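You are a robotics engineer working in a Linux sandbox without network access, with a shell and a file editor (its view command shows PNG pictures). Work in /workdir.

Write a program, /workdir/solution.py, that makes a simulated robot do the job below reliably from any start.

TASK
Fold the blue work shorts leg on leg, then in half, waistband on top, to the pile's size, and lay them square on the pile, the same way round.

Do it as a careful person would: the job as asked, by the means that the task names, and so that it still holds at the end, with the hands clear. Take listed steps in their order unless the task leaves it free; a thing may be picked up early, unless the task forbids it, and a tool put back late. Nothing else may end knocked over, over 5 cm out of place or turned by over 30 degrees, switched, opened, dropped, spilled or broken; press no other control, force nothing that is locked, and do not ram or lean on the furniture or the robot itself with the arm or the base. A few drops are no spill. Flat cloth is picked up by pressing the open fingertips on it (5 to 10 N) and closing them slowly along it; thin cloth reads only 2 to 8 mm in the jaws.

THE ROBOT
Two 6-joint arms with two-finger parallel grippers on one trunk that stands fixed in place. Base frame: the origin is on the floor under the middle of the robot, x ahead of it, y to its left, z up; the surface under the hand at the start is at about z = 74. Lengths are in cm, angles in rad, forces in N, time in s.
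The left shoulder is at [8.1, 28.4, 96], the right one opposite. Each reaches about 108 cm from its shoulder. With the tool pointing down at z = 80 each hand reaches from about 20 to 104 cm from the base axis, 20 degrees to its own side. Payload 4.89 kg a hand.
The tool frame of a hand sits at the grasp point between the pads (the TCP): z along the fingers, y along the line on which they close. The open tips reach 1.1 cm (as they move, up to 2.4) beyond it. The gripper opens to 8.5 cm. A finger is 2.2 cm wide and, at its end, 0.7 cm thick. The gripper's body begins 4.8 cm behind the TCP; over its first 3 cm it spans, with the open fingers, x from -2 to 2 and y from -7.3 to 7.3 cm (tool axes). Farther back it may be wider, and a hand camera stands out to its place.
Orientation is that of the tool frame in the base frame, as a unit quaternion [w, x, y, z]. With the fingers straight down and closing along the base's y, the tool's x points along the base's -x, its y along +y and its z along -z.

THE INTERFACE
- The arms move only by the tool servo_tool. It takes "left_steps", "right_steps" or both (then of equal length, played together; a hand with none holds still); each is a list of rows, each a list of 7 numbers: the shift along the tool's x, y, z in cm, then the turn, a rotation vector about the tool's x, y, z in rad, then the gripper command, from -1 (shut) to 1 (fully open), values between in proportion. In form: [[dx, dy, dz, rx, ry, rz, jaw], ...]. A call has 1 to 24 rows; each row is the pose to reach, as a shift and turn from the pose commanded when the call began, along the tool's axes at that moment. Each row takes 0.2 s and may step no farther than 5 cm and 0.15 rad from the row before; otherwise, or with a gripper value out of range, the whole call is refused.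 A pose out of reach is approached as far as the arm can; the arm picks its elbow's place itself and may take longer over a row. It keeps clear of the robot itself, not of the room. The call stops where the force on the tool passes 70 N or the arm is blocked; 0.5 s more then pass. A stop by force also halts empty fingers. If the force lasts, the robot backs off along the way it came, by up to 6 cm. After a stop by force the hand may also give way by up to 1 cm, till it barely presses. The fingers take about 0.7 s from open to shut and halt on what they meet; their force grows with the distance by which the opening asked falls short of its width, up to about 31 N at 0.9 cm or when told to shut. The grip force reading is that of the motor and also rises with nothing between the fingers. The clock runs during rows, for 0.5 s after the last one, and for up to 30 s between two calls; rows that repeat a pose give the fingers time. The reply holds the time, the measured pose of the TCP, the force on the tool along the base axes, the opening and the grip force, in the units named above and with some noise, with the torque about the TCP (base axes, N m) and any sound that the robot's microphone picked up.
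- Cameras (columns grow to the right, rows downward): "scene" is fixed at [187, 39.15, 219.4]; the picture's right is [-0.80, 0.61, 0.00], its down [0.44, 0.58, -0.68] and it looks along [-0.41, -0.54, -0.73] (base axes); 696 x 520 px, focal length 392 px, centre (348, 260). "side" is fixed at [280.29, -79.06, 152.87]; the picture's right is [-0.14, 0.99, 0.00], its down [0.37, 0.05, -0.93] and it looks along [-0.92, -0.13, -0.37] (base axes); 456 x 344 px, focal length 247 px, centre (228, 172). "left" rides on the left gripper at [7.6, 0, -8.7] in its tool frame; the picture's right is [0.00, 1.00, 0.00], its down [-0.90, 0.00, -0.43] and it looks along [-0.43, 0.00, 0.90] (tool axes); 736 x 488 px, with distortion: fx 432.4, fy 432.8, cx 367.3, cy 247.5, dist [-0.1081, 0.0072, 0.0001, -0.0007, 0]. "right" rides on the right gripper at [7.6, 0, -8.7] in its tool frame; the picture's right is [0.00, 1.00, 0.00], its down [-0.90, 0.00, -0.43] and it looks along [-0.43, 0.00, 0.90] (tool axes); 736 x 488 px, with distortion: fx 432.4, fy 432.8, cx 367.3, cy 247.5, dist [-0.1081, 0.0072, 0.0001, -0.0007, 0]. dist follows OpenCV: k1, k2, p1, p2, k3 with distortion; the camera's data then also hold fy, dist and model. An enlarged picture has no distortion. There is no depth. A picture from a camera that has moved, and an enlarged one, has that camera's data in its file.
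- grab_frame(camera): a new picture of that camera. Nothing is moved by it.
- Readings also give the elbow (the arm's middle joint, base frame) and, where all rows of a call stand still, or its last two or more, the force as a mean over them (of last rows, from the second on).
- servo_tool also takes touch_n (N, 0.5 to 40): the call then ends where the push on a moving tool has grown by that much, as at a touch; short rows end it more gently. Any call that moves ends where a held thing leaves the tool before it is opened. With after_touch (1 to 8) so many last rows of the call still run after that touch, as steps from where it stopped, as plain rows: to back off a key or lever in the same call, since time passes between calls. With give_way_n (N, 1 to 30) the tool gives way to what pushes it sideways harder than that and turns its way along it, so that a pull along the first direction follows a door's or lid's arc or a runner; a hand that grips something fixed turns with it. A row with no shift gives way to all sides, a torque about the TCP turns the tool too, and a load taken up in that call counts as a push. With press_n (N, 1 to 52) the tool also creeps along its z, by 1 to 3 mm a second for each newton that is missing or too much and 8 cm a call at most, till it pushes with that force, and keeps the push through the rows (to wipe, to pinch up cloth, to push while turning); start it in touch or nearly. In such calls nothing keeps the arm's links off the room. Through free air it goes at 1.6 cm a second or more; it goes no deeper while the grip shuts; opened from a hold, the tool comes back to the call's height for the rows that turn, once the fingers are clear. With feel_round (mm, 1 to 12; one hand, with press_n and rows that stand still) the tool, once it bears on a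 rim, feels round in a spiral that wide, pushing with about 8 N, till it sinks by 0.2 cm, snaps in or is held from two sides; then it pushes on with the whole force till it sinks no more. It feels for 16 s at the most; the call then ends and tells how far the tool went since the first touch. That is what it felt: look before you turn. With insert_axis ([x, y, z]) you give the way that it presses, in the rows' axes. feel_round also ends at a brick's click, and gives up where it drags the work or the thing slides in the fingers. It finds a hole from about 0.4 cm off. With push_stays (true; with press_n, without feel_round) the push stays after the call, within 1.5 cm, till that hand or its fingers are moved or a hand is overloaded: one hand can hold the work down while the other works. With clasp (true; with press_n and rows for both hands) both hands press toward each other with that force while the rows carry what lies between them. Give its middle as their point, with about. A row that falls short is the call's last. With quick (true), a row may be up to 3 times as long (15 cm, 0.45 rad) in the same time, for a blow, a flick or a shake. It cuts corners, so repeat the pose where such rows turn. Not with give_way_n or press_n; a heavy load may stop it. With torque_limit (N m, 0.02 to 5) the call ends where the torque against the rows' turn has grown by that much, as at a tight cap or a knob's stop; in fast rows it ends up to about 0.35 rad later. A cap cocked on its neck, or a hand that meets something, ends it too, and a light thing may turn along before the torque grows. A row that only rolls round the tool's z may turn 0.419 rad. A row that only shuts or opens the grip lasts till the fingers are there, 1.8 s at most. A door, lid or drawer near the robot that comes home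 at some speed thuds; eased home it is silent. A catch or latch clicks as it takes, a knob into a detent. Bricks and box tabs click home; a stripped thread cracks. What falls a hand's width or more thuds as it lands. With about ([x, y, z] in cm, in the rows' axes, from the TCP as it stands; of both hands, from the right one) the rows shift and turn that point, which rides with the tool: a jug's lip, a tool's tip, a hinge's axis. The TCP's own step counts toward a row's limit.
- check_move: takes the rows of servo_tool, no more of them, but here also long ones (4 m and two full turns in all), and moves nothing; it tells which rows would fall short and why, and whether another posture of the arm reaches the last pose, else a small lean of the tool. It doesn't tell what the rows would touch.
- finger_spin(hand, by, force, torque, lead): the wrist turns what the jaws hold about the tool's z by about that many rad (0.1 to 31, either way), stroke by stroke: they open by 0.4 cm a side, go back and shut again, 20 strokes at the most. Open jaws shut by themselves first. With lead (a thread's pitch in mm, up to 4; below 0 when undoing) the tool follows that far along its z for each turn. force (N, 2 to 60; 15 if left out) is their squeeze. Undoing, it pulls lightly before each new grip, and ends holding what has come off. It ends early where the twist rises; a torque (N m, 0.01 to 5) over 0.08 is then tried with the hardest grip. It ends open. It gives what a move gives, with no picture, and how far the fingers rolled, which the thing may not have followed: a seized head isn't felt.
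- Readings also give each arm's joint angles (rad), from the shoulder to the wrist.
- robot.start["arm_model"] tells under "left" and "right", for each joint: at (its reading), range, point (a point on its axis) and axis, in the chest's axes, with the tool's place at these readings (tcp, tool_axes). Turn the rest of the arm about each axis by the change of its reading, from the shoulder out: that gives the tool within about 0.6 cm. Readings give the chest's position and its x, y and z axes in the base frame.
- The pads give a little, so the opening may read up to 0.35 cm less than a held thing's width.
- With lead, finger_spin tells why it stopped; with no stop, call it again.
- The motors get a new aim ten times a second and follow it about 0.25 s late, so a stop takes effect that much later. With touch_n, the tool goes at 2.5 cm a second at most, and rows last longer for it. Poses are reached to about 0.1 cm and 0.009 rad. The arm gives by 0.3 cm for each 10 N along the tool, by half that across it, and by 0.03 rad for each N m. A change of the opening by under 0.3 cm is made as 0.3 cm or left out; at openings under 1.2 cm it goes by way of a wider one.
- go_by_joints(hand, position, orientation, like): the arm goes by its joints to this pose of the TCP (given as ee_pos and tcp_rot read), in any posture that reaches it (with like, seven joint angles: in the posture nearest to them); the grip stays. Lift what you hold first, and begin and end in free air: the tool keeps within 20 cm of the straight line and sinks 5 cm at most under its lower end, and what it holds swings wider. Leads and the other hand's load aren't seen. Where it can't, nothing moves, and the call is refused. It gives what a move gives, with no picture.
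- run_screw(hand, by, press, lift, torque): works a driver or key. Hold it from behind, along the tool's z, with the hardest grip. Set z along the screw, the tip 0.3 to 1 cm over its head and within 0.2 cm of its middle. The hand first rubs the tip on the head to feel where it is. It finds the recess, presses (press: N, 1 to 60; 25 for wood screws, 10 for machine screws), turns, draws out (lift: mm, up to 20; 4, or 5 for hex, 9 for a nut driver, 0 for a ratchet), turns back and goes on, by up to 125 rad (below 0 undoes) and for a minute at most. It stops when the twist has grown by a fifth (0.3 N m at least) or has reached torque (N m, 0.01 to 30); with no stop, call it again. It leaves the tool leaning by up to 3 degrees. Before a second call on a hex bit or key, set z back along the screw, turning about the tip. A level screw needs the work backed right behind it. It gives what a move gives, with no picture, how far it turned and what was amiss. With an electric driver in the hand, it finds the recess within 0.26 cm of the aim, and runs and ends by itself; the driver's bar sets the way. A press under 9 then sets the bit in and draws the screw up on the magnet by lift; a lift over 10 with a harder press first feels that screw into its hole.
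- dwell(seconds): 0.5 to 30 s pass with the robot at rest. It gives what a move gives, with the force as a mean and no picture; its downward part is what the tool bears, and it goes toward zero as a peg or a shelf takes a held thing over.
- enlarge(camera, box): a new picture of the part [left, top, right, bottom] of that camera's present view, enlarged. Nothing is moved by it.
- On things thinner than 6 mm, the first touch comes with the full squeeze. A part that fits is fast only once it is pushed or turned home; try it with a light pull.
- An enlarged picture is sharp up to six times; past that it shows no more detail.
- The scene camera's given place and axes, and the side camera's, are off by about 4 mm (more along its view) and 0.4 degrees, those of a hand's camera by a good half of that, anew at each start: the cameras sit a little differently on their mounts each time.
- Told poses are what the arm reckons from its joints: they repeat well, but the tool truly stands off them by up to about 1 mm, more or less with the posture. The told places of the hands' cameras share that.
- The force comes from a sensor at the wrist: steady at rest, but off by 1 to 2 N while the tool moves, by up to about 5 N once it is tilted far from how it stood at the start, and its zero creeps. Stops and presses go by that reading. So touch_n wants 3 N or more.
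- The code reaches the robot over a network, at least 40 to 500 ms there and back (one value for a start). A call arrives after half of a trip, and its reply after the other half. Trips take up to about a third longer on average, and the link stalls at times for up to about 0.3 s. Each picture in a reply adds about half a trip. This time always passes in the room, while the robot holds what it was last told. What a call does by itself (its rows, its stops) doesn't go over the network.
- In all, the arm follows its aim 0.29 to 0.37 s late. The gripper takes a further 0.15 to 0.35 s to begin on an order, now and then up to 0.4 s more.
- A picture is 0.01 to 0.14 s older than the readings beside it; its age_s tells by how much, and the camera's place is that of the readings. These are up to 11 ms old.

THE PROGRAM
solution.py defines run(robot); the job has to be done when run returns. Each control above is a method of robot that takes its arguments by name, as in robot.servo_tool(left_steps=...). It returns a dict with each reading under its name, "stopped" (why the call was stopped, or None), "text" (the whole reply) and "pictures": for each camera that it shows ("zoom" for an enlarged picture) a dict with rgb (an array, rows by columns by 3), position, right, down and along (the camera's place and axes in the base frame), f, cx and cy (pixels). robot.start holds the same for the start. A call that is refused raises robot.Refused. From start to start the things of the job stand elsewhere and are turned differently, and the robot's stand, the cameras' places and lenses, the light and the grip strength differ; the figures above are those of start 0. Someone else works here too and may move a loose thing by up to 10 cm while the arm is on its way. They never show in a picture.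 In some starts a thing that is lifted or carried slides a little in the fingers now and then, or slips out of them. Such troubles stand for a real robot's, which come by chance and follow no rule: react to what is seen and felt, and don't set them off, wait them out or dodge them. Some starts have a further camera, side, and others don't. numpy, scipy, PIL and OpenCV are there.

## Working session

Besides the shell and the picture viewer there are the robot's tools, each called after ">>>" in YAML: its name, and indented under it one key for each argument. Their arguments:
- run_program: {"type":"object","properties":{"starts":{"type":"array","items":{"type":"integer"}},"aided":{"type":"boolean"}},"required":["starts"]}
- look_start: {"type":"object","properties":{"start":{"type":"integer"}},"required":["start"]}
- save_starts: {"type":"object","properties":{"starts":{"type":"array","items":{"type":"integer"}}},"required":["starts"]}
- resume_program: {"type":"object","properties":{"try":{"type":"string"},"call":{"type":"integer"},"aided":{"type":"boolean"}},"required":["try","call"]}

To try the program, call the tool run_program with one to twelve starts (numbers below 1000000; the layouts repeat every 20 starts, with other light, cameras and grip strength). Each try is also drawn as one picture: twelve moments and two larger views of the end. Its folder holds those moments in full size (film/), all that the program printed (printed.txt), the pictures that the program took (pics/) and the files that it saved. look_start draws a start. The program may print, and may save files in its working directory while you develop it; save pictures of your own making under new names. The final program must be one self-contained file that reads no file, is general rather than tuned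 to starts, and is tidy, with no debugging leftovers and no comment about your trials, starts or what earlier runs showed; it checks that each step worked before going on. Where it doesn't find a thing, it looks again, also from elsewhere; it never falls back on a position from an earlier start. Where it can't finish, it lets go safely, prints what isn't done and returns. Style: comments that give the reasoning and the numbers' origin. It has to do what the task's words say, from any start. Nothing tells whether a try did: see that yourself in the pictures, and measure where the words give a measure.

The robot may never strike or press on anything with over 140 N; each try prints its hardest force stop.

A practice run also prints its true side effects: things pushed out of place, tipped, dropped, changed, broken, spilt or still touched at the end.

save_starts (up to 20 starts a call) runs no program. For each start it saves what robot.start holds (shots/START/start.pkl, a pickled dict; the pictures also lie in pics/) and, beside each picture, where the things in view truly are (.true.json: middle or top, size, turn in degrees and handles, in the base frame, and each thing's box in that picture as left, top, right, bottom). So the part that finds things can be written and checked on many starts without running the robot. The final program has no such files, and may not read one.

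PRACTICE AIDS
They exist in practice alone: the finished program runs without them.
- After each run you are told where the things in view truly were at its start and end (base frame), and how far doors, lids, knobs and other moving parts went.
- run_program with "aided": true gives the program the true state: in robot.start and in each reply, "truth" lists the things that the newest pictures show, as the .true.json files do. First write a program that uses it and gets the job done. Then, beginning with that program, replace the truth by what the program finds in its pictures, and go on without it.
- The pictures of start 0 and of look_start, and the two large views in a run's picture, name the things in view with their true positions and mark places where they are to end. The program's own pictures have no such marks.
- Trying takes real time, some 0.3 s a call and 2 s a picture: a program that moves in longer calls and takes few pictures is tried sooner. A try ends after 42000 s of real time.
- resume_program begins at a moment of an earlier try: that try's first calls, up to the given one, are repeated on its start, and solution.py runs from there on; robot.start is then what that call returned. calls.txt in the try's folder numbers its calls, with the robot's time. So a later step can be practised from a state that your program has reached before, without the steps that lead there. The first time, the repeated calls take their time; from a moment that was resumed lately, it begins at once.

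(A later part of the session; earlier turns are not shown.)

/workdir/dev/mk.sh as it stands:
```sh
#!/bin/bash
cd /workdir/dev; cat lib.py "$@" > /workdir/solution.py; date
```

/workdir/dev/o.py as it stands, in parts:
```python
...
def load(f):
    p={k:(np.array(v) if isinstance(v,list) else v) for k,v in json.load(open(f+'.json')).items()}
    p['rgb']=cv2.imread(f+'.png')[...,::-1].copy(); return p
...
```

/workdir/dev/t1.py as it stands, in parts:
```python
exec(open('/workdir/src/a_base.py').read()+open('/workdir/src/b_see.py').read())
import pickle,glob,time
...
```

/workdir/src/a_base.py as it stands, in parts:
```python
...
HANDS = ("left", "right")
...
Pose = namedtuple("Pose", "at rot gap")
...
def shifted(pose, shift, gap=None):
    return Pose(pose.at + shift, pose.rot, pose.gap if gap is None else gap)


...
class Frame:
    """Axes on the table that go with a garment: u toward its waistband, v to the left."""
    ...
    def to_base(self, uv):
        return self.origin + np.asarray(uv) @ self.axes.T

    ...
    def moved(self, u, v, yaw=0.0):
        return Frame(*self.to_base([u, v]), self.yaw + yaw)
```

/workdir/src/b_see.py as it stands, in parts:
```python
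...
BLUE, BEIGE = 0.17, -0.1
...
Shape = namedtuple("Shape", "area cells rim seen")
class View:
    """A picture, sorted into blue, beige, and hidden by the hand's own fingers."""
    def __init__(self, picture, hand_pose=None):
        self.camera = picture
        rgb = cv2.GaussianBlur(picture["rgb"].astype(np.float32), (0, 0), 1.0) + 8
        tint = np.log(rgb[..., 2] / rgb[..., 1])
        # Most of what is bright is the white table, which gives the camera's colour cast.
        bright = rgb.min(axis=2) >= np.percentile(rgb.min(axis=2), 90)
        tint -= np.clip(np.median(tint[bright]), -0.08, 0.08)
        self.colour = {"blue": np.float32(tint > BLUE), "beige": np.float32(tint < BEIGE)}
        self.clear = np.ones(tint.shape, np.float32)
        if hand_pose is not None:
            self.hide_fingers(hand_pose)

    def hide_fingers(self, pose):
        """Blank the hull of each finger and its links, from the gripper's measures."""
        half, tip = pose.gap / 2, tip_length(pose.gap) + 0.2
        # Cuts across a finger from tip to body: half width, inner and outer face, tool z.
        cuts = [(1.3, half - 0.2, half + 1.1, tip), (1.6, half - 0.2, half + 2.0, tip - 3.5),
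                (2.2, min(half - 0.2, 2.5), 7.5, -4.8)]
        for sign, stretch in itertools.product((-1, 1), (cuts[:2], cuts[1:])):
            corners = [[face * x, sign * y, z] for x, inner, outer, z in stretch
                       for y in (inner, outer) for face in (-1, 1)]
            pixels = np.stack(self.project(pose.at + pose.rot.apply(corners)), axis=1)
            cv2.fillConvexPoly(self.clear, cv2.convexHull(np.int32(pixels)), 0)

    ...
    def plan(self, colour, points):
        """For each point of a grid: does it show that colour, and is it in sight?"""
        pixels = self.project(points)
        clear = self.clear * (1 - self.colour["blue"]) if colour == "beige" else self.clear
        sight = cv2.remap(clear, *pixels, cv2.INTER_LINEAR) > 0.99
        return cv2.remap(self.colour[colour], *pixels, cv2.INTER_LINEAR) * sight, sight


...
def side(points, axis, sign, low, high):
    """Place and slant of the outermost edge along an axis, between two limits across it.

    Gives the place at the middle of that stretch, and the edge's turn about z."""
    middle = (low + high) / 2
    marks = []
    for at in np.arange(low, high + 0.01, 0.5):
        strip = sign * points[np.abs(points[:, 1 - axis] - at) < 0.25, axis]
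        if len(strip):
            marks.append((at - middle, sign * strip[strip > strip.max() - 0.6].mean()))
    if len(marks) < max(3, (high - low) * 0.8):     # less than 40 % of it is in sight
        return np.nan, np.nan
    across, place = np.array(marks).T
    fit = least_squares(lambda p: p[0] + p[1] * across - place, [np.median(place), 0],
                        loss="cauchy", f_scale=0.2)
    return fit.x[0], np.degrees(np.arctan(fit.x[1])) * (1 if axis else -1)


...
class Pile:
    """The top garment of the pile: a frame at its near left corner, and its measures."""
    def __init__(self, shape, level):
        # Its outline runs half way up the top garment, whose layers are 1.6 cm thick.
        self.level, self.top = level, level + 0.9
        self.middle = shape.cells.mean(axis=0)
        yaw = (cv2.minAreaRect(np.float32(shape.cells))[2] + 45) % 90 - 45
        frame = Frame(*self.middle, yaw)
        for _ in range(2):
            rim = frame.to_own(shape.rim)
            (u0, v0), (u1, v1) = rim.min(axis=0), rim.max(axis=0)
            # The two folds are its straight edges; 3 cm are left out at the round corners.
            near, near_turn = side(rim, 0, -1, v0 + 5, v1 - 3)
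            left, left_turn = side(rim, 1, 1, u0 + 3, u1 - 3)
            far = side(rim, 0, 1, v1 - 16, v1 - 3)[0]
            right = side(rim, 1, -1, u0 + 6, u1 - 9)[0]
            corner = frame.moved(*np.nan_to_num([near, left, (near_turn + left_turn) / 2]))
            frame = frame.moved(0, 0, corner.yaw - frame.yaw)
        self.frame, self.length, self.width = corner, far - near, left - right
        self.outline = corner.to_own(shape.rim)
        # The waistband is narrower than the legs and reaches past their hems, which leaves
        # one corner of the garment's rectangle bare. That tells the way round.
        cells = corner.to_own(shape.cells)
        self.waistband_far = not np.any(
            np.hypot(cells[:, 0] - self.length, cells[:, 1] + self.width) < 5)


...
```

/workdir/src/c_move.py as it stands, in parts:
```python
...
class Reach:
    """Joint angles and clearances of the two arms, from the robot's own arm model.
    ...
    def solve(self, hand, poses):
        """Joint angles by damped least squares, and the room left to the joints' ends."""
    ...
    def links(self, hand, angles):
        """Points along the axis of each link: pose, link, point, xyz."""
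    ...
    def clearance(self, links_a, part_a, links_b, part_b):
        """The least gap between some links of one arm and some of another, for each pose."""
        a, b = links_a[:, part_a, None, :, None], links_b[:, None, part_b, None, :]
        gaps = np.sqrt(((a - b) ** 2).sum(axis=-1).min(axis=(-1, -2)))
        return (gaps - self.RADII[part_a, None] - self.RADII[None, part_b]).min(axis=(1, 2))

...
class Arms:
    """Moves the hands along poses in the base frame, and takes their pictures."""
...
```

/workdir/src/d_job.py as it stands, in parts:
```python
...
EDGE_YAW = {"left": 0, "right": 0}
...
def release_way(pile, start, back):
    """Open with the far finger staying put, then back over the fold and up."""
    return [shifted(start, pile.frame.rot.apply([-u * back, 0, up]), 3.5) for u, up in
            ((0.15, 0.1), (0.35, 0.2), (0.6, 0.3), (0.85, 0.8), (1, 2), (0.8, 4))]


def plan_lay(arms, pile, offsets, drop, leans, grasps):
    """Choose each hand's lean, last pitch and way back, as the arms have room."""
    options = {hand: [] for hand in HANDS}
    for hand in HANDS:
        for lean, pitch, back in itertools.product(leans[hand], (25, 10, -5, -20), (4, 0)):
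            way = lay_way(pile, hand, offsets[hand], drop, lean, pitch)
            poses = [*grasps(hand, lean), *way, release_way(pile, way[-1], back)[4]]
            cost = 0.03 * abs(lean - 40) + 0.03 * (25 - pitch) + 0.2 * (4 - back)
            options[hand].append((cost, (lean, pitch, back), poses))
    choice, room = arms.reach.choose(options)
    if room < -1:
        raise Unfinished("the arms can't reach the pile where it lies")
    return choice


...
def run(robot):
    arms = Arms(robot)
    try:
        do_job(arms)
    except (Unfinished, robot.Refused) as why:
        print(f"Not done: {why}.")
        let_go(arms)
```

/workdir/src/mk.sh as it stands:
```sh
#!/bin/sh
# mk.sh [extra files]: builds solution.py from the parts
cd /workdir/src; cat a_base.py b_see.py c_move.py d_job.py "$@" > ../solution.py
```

View /workdir/dev/a.png

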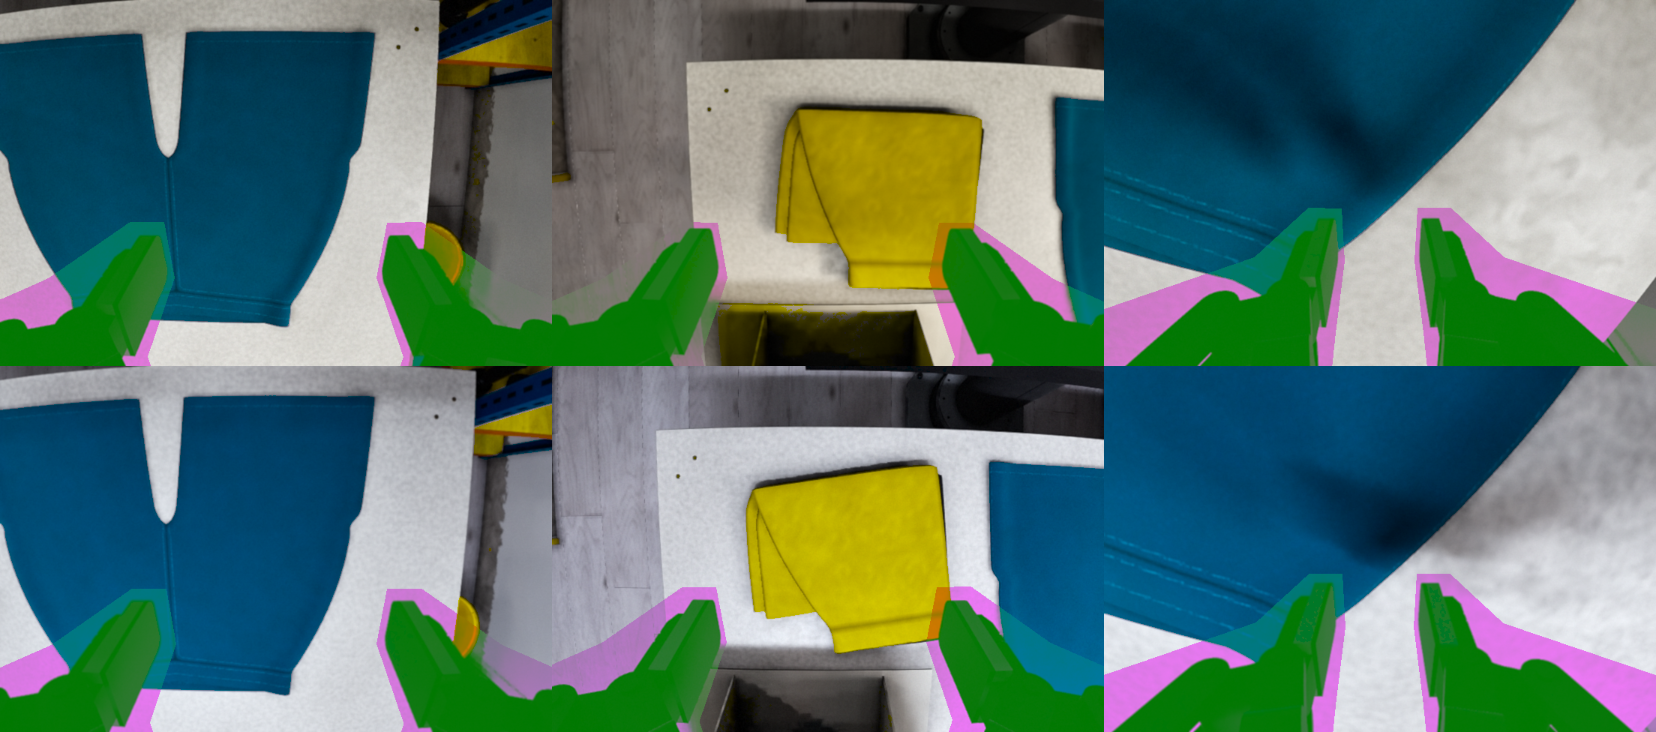

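```bash
cd /workdir/src; python3 - <<'E'
s=open('b_see.py').read()
s=s.replace('''        self.clear = np.ones(tint.shape, np.float32)
        if hand_pose is not None:
            self.hide_fingers(hand_pose)
''','''        self.clear = np.ones(tint.shape, np.float32)
        if hand_pose is not None:
            self.hide_fingers(hand_pose)
        # Nothing can be said of the pile where the shorts cover it, nor in deep shade,
        # in which white card has the same tint.
        dim = (tint < BEIGE) & (rgb[..., 0] < 0.45 * np.median(rgb[bright][:, 0]))
        self.sight = {"blue": self.clear, "beige": self.clear * (tint <= BLUE) * ~dim}
''').replace('''        clear = self.clear * (1 - self.colour["blue"]) if colour == "beige" else self.clear
        sight = cv2.remap(clear, *pixels''','''        sight = cv2.remap(self.sight[colour], *pixels''')
open('b_see.py','w').write(s)
E
cd ..; python3 dev/t1.py | sed 's/.*| pile/pile/' ; cat > dev/mock.py <<'E'
import sys,pickle,glob,time
src=''.join(open('/workdir/src/'+f).read() for f in ('a_base.py','b_see.py','c_move.py','d_job.py'))
exec(src); _g=dict(globals())
LAY=pickle.load(open('/workdir/dev/lay.pkl','rb'))
out,st0=pickle.load(open('/workdir/runs/007_start32/survey.pkl','rb'))
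def V(o):
    h=o[1]; q=o[3][h+'_tcp_rot']
    return View(o[2],Pose(np.array(o[3][h+'_ee_pos']),Rotation.from_quat([*q[1:],q[0]]),o[3][h+'_gripper_width']))
vs=[V(o) for o in out[:3]]
S0=Shorts(shapes(vs[:2],'blue',(49,0),74.5)[0]); P0=Pile(shapes(vs[2:],'beige',(39,-52),76.3,30)[0],76.3)
class Mock:
    class Refused(Exception): pass
    def __init__(s,start):
        s.start=start; s.p={}; s.log=[]; s.t=0
        for h in HANDS:
            q=start[h+'_tcp_rot']; s.p[h]=Pose(np.array(start[h+'_ee_pos']),Rotation.from_quat([*q[1:],q[0]]),8.5)
    def servo_tool(s,left_steps=None,right_steps=None,**kw):
        import inspect as I
        who=[f.function for f in I.stack()[2:6] if f.function not in ('try_go','go','rise_and_go','view_from')][0]
        steps={'left':left_steps,'right':right_steps}; n=len(left_steps or right_steps); assert n<=24; tr={}; s.t+=.2*n+.7
        for h in HANDS:
            b=s.p[h]; tr[h]=[]; prev=b
            assert steps[h] is None or len(steps[h])==n
            for r in steps[h] or [[0]*6+[b.gap/4.25-1]]*n:
                p=Pose(b.at+b.rot.apply(r[:3]),b.rot*Rotation.from_rotvec(r[3:6]),(r[6]+1)*4.25)
                assert np.linalg.norm(p.at-prev.at)<=5 and (p.rot.inv()*prev.rot).magnitude()<=.15,(who,h,np.linalg.norm(p.at-prev.at),(p.rot.inv()*prev.rot).magnitude())
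                tr[h].append(p); prev=p
            s.p[h]=prev
        s.log.append((who,tr)); rep={'stopped':None}
        for h in HANDS:
            q=s.p[h].rot.as_quat(); rep.update({h+'_ee_pos':s.p[h].at+[0,0,.025*kw.get('press_n',0)],h+'_tcp_rot':[q[3],*q[:3]],h+'_gripper_width':max(s.p[h].gap,.6),h+'_wrist_force':[0,0,kw.get('press_n',0)]})
        return rep
import copy
def test(s,dS=(0,0,0),dP=(0,0,0)):
    global shapes,Shorts,Pile,Packet,lies_as_seen,height_of,shorts_hints
    T=LAY[s]; S=copy.copy(S0); S.frame=Frame(*(np.array(T[:3])+dS)); P=copy.copy(P0); G=Frame(*(np.array(T[3:])+dP)); P.frame=G.moved(-13.7,15.5,-1); P.middle=G.to_base([-1,2])
    def shapes(views,colour,middle,z,reach=0):
        if colour=='beige': return [Shape(700,np.array([P.middle]),P.frame.to_base(P.outline),1)]
        if z>76: return [Shape(700,np.array([P.middle]),P.frame.to_base(P.outline),1)]
        return [Shape(2400,np.array([S.frame.to_base([23,0])]),S.frame.to_base(S.outline),1)]
    Shorts=lambda sh:S; Pile=lambda *a:P; height_of=lambda *a:76.3
    class Packet:
        def __init__(s,*a): s.frame=S.frame; s.length=48; s.width=31.5; s.error=0; s.left=.4; s.outline=S.outline
        def right(s,u): return -28.3
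    lies_as_seen=lambda a,o,f,z:(True,{h:f.to_base(o) for h in HANDS})
    shorts_hints=lambda a:[S.frame.to_base([23,0])]
    Arms.view=lambda *a:None
    m=Mock(pickle.load(open(f'/workdir/shots/{s}/start.pkl','rb'))); ch=[]
    c0=_g['choose'] if 'choose' in _g else _g.setdefault('choose',Reach.choose)
    def c(self,o):
        t=time.time(); r=c0(self,o); ch.append((tuple(r[0].values()),round(float(r[1]),1),round(time.time()-t))); return r
    Reach.choose=c
    import io,contextlib
    f=io.StringIO()
    with contextlib.redirect_stdout(f): run(m)
    R=Reach(m.start); bad={}
    for who,tr in m.log:
        L={};fr={}
        for h in HANDS:
            a,free=R.solve(h,tr[h]); L[h]=R.links(h,a); fr[h]=min(free.min(),R.clearance(L[h],slice(6,10),L[h],slice(0,3)).min()-2)
        fr['x']=R.clearance(L['left'],slice(0,10),L['right'],slice(0,10)).min()-1.3
        for k,v in fr.items():
            if v<.7: bad[who+':'+k[0]]=round(float(min(v,bad.get(who+':'+k[0],9))),1)
    print(s,f't{m.t:.0f}',ch,bad,[l for l in f.getvalue().split('\n') if 'Not' in l or 'not' in l],flush=True)
if __name__=='__main__':
    for s in map(int,sys.argv[1:]): test(s)
E
(python3 dev/mock.py 0 1 2 3 4 5 6 7 8 9 > dev/m0.txt 2>&1 &  python3 dev/mock.py 10 11 12 13 14 15 16 17 18 19 > dev/m1.txt 2>&1; wait); cat dev/m0.txt dev/m1.txt
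```

```text
pile A650 s0.55 [13.18 14.9 ] -1.71 L-0.0 W29.9 True z76.6 t1.2
pile A677 s0.57 [15.74 -5.34] 12.90 L1.7 W5.7 True z76.4 t1.2
pile A681 s0.47 [13.47 15.25] -0.79 L-0.0 W0.0 False z76.8 t1.0
pile A700 s0.59 [13.74 14.78] -1.86 L0.1 W30.0 True z76.8 t1.1
pile A709 s0.55 [ 7.08 14.85] -2.44 Lnan W29.8 True z76.4 t1.1
pile A705 s0.46 [ -1.38 -14.73] -1.17 Lnan W-0.2 True z76.4 t1.1
pile A730 s0.60 [13.73 15.15] -1.96 L0.1 W30.1 True z77.0 t1.1
pile A682 s0.50 [ 17.23 -11.04] -3.28 L1.6 W-0.5 True z75.8 t1.0
pile A600 s0.53 [15.16 -5.  ] 15.00 Lnan W6.5 True z76.0 t1.0
pile A705 s0.47 [ -1.33 -14.17] -0.58 Lnan W-0.2 True z76.2 t1.0
pile A703 s0.46 [ -1.22 -14.99] -0.79 Lnan W-0.2 True z76.4 t1.0
pile A693 s0.38 [ -1.52 -14.72] -0.66 Lnan W-0.2 True z76.4 t1.1
0 t35 [] {'find_pile:r': -9.3} ['Not done: the pile was not found.']
1 t37 [] {'find_pile:r': -6.4} ['Not done: the pile was not found.']
2 t36 [] {'find_pile:r': -6.3} ['Not done: the pile was not found.']
3 t36 [] {'find_pile:r': -15.2} ['Not done: the pile was not found.']
4 t35 [] {'find_pile:r': -15.2} ['Not done: the pile was not found.']
5 t35 [] {'find_pile:r': -95.0} ['Not done: the pile was not found.']
6 t36 [] {'find_pile:r': -15.9} ['Not done: the pile was not found.']
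7 t36 [] {'find_pile:r': -15.2} ['Not done: the pile was not found.']
8 t36 [] {'find_pile:r': -6.5} ['Not done: the pile was not found.']
9 t37 [] {'find_pile:r': -15.4} ['Not done: the pile was not found.']
10 t34 [] {} ['Not done: the pile was not found.']
11 t36 [] {'find_pile:r': -3.1} ['Not done: the pile was not found.']
12 t37 [] {'find_pile:r': -6.4} ['Not done: the pile was not found.']
13 t36 [] {'find_pile:r': -6.5} ['Not done: the pile was not found.']
14 t35 [] {'find_pile:r': -19.1} ['Not done: the pile was not found.']
15 t35 [] {'find_pile:r': -23.9} ['Not done: the pile was not found.']
16 t36 [] {'find_pile:r': -6.5} ['Not done: the pile was not found.']
17 t34 [] {} ['Not done: the pile was not found.']
18 t34 [] {'find_pile:r': -12.2} ['Not done: the pile was not found.']
19 t36 [] {'find_pile:r': -6.4} ['Not done: the pile was not found.']
```

```bash
cd /workdir/src; python3 - <<'E'
s=open('b_see.py').read()
a=s.index('        self.colour = {'); b=s.index('    def hide_fingers')
s=s[:a]+'''        # In deep shade white card has the pile's tint too, so beige has to be light as well.
        light = rgb[..., 0] > 0.45 * np.median(rgb[bright][:, 0])
        self.colour = {"blue": np.float32(tint > BLUE), "beige": np.float32(light & (tint < BEIGE))}
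        self.clear = np.ones(tint.shape, np.float32)
        if hand_pose is not None:
            self.hide_fingers(hand_pose)
        # Nothing can be said of the pile where the shorts cover it.
        self.sight = {"blue": self.clear, "beige": self.clear * (tint <= BLUE)}

'''+s[b:]
s=s.replace('''    middle = (low + high) / 2
    marks = []
''','''    middle, marks = (low + high) / 2, []
    points = points[sign * (points[:, axis] - points[:, axis].mean()) > -3]     # not the far side
''')
open('b_see.py','w').write(s)
E
cd ..; python3 dev/t1.py | sed 's/.*skew/skew/' ; (python3 dev/mock.py 0 1 2 3 4 5 6 7 8 9 > dev/m0.txt 2>&1 &  python3 dev/mock.py 10 11 12 13 14 15 16 17 18 19 > dev/m1.txt 2>&1; wait); cat dev/m0.txt dev/m1.txt
```

```text
skew0.13 e 31.21 22.21 | hover 0.06/0.14 22.34 0.09/0.29 31.29 | pile A652 s0.84 [-13.73  15.57] -1.11 L26.8 W29.9 True z76.8 t1.1
skew0.09 e 31.46 22.55 | hover 0.06/0.06 22.45 0.14/0.29 31.50 | pile A679 s0.89 [-13.29  15.58] -1.02 L26.6 W29.6 True z76.6 t1.1
skew0.16 e 31.38 22.45 | hover 0.13/0.19 22.66 0.16/0.26 31.72 | pile A683 s0.88 [-13.45  15.39] -0.37 L26.8 W30.0 True z77.0 t1.1
skew0.12 e 31.15 22.53 | hover 0.12/0.22 22.76 0.19/0.37 31.60 | pile A702 s0.91 [-13.3   15.41] -0.83 L26.9 W30.0 True z76.8 t1.1
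skew0.13 e 31.48 22.49 | hover 0.32/0.48 22.96 0.17/0.38 31.47 | pile A713 s1.00 [-13.35  15.28] -0.89 L26.8 W29.7 True z76.6 t1.1
skew0.12 e 31.48 22.48 | hover 0.17/0.36 22.90 0.02/0.19 31.64 | pile A707 s1.00 [-13.3   15.19] -0.84 L26.7 W29.6 True z76.8 t1.1
skew0.10 e 31.42 22.73 | hover 0.05/0.16 22.77 0.11/0.16 31.68 | pile A733 s0.97 [-13.8   15.66] -0.22 L27.3 W30.1 True z77.2 t1.1
skew0.11 e 30.97 22.05 | hover 0.20/0.33 22.45 0.22/0.40 31.53 | pile A683 s0.90 [-13.48  15.52] 0.08 L26.6 W29.5 True z76.2 t1.0
skew0.21 e 31.21 22.18 | hover 0.47/0.61 22.67 0.10/0.22 31.28 | pile A601 s0.80 [-13.33  15.11] -0.50 L26.3 W29.5 True z76.0 t0.7
skew0.03 e 31.10 22.37 | hover 0.13/0.13 22.61 0.29/0.49 31.60 | pile A708 s1.00 [-13.72  15.55] 0.11 L26.8 W29.6 True z76.4 t0.7
skew0.21 e 31.67 22.83 | hover 0.22/0.49 23.01 0.22/0.42 31.57 | pile A707 s1.00 [-13.29  14.96] -0.74 L26.6 W29.6 True z76.8 t1.0
skew0.13 e 31.43 22.23 | hover 0.31/0.51 22.60 0.29/0.50 31.19 | pile A697 s0.92 [-13.69  15.11] -0.22 L26.7 W29.6 True z76.8 t1.2
0 t67 [(((0, 20), (-8, 35)), 1.2, 0), (((50, 25, 4), (40, 25, 4)), 2.5, 0)] {'fold_legs:x': 0.2} []
1 t67 [(((0, 20), (16, 35)), 2.2, 0), (((40, -20, 0), (30, 25, 4)), 1.2, 1)] {'fold_onto_pile:x': 0.0} []
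2 t67 [(((0, 20), (16, 35)), 2.2, 0), (((50, -5, 0), (40, 25, 4)), 2.5, 0)] {} []
3 t67 [(((0, 20), (8, 35)), 2.5, 0), (((40, -5, 0), (40, 25, 4)), 1.8, 1)] {} []
4 t67 [(((0, 20), (8, 35)), 2.5, 0), (((40, -5, 4), (40, 25, 4)), 2.5, 0)] {} []
5 t66 [(((-16, 20), (-8, 35)), 2.4, 0), (((40, -5, 4), (40, 25, 4)), 2.0, 0)] {} []
6 t66 [(((0, 20), (8, 35)), 1.4, 0), (((50, -5, 0), (40, 25, 4)), 1.6, 1)] {'fold_legs:x': 0.6} []
7 t66 [(((0, 20), (8, 35)), 2.5, 0), (((50, 25, 4), (40, 25, 4)), 2.3, 0)] {} []
8 t66 [(((0, 20), (16, 35)), 2.2, 0), (((50, -5, 0), (40, 25, 4)), 1.0, 1)] {'fold_onto_pile:x': -0.4} []
9 t67 [(((0, 20), (16, 35)), 2.5, 0), (((50, -5, 0), (40, 25, 4)), 2.5, 1)] {} []
10 t67 [(((8, 20), (16, 35)), 2.3, 0), (((50, -20, 0), (40, 25, 4)), 1.4, 1)] {'fold_onto_pile:x': 0.5} []
11 t67 [(((0, 20), (16, 35)), 2.5, 0), (((40, -20, 4), (40, 25, 4)), 2.5, 1)] {} []
12 t67 [(((0, 20), (16, 35)), 2.2, 0), (((40, -20, 0), (30, 25, 4)), 1.1, 1)] {'fold_onto_pile:x': -0.0} []
13 t67 [(((0, 20), (16, 35)), 2.2, 0), (((40, -20, 4), (40, 25, 4)), 2.5, 1)] {} []
14 t66 [(((0, 20), (16, 35)), 2.5, 0), (((40, -5, 0), (40, 25, 4)), 1.7, 0)] {} []
15 t66 [(((0, 20), (-8, 35)), 0.8, 0), (((50, 25, 4), (40, 25, 4)), 2.5, 0)] {} []
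16 t67 [(((0, 20), (16, 35)), 2.2, 0), (((40, -20, 0), (30, -20, 4)), 0.9, 1)] {'fold_onto_pile:x': 0.2} []
17 t67 [(((0, 20), (8, 35)), 2.1, 0), (((40, -20, 0), (40, 25, 4)), 1.9, 1)] {} []
18 t66 [(((0, 20), (8, 35)), 2.3, 0), (((50, 10, 0), (40, 25, 4)), 2.5, 0)] {} []
19 t66 [(((0, 20), (16, 35)), 2.2, 0), (((40, -20, 0), (30, 25, 4)), 0.4, 1)] {'fold_onto_pile:x': -0.8} []
```

```bash
cd /workdir/src; python3 - <<'E'
s=open('b_see.py').read()
s=s.replace('''        # Its outline runs half way up the top garment, whose layers are 1.6 cm thick.
        self.level, self.top = level, level + 0.9''','''        # The outline is that of its rounded edges, a little under its top.
        self.level, self.top = level, level + 0.5''')
open('b_see.py','w').write(s)
s=open('d_job.py').read()
s=s.replace('''    return [shifted(start, pile.frame.rot.apply([-u * back, 0, up]), 3.5) for u, up in
            ((0.15, 0.1), (0.35, 0.2), (0.6, 0.3), (0.85, 0.8), (1, 2), (0.8, 4))]''','''    return [shifted(start, pile.frame.rot.apply([ahead - share * back, 0, up]), 3.5)
            for share, ahead, up in ((0.15, 0, 0), (0.35, 0, 0), (0.6, 0, 0.2), (0.85, 0, 0.6),
                                     (1, 0.7, 1.8), (0.9, 2.5, 3.5), (0.8, 5, 5))]''')
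s=s.replace("release_way(pile, way[-1], back)[4]]","*release_way(pile, way[-1], back)[3:5]]")
open('d_job.py','w').write(s)
E
cat > v.py <<'E'
def variant(robot):
    t=robot.start['truth']; t=t['things'] if isinstance(t,dict) else t
    c=np.array([o for o in t if 'blue work' in o['name']][0]['own_corners']); m=(c[0]+c[1])/2
    if abs(m[0]-22.8)<.5 or abs(m[0]-25.5)<.2 and m[1]>3.5: EDGE_YAW.update(left=-16,right=-10)
    if abs(m[0]-30)<.1: EDGE_YAW.update(left=16,right=8)
    print(EDGE_YAW)
E
./mk.sh z_dev.py v.py; cd ..; python3 dev/mock.py 19 8
```

```text
19 t66 [(((0, 20), (16, 35)), 2.2, 0), (((40, -20, 0), (30, 25, 4)), 1.0, 1)] {} []
8 t67 [(((0, 20), (16, 35)), 2.2, 0), (((40, -20, 0), (40, 25, 4)), 1.6, 1)] {} []
```

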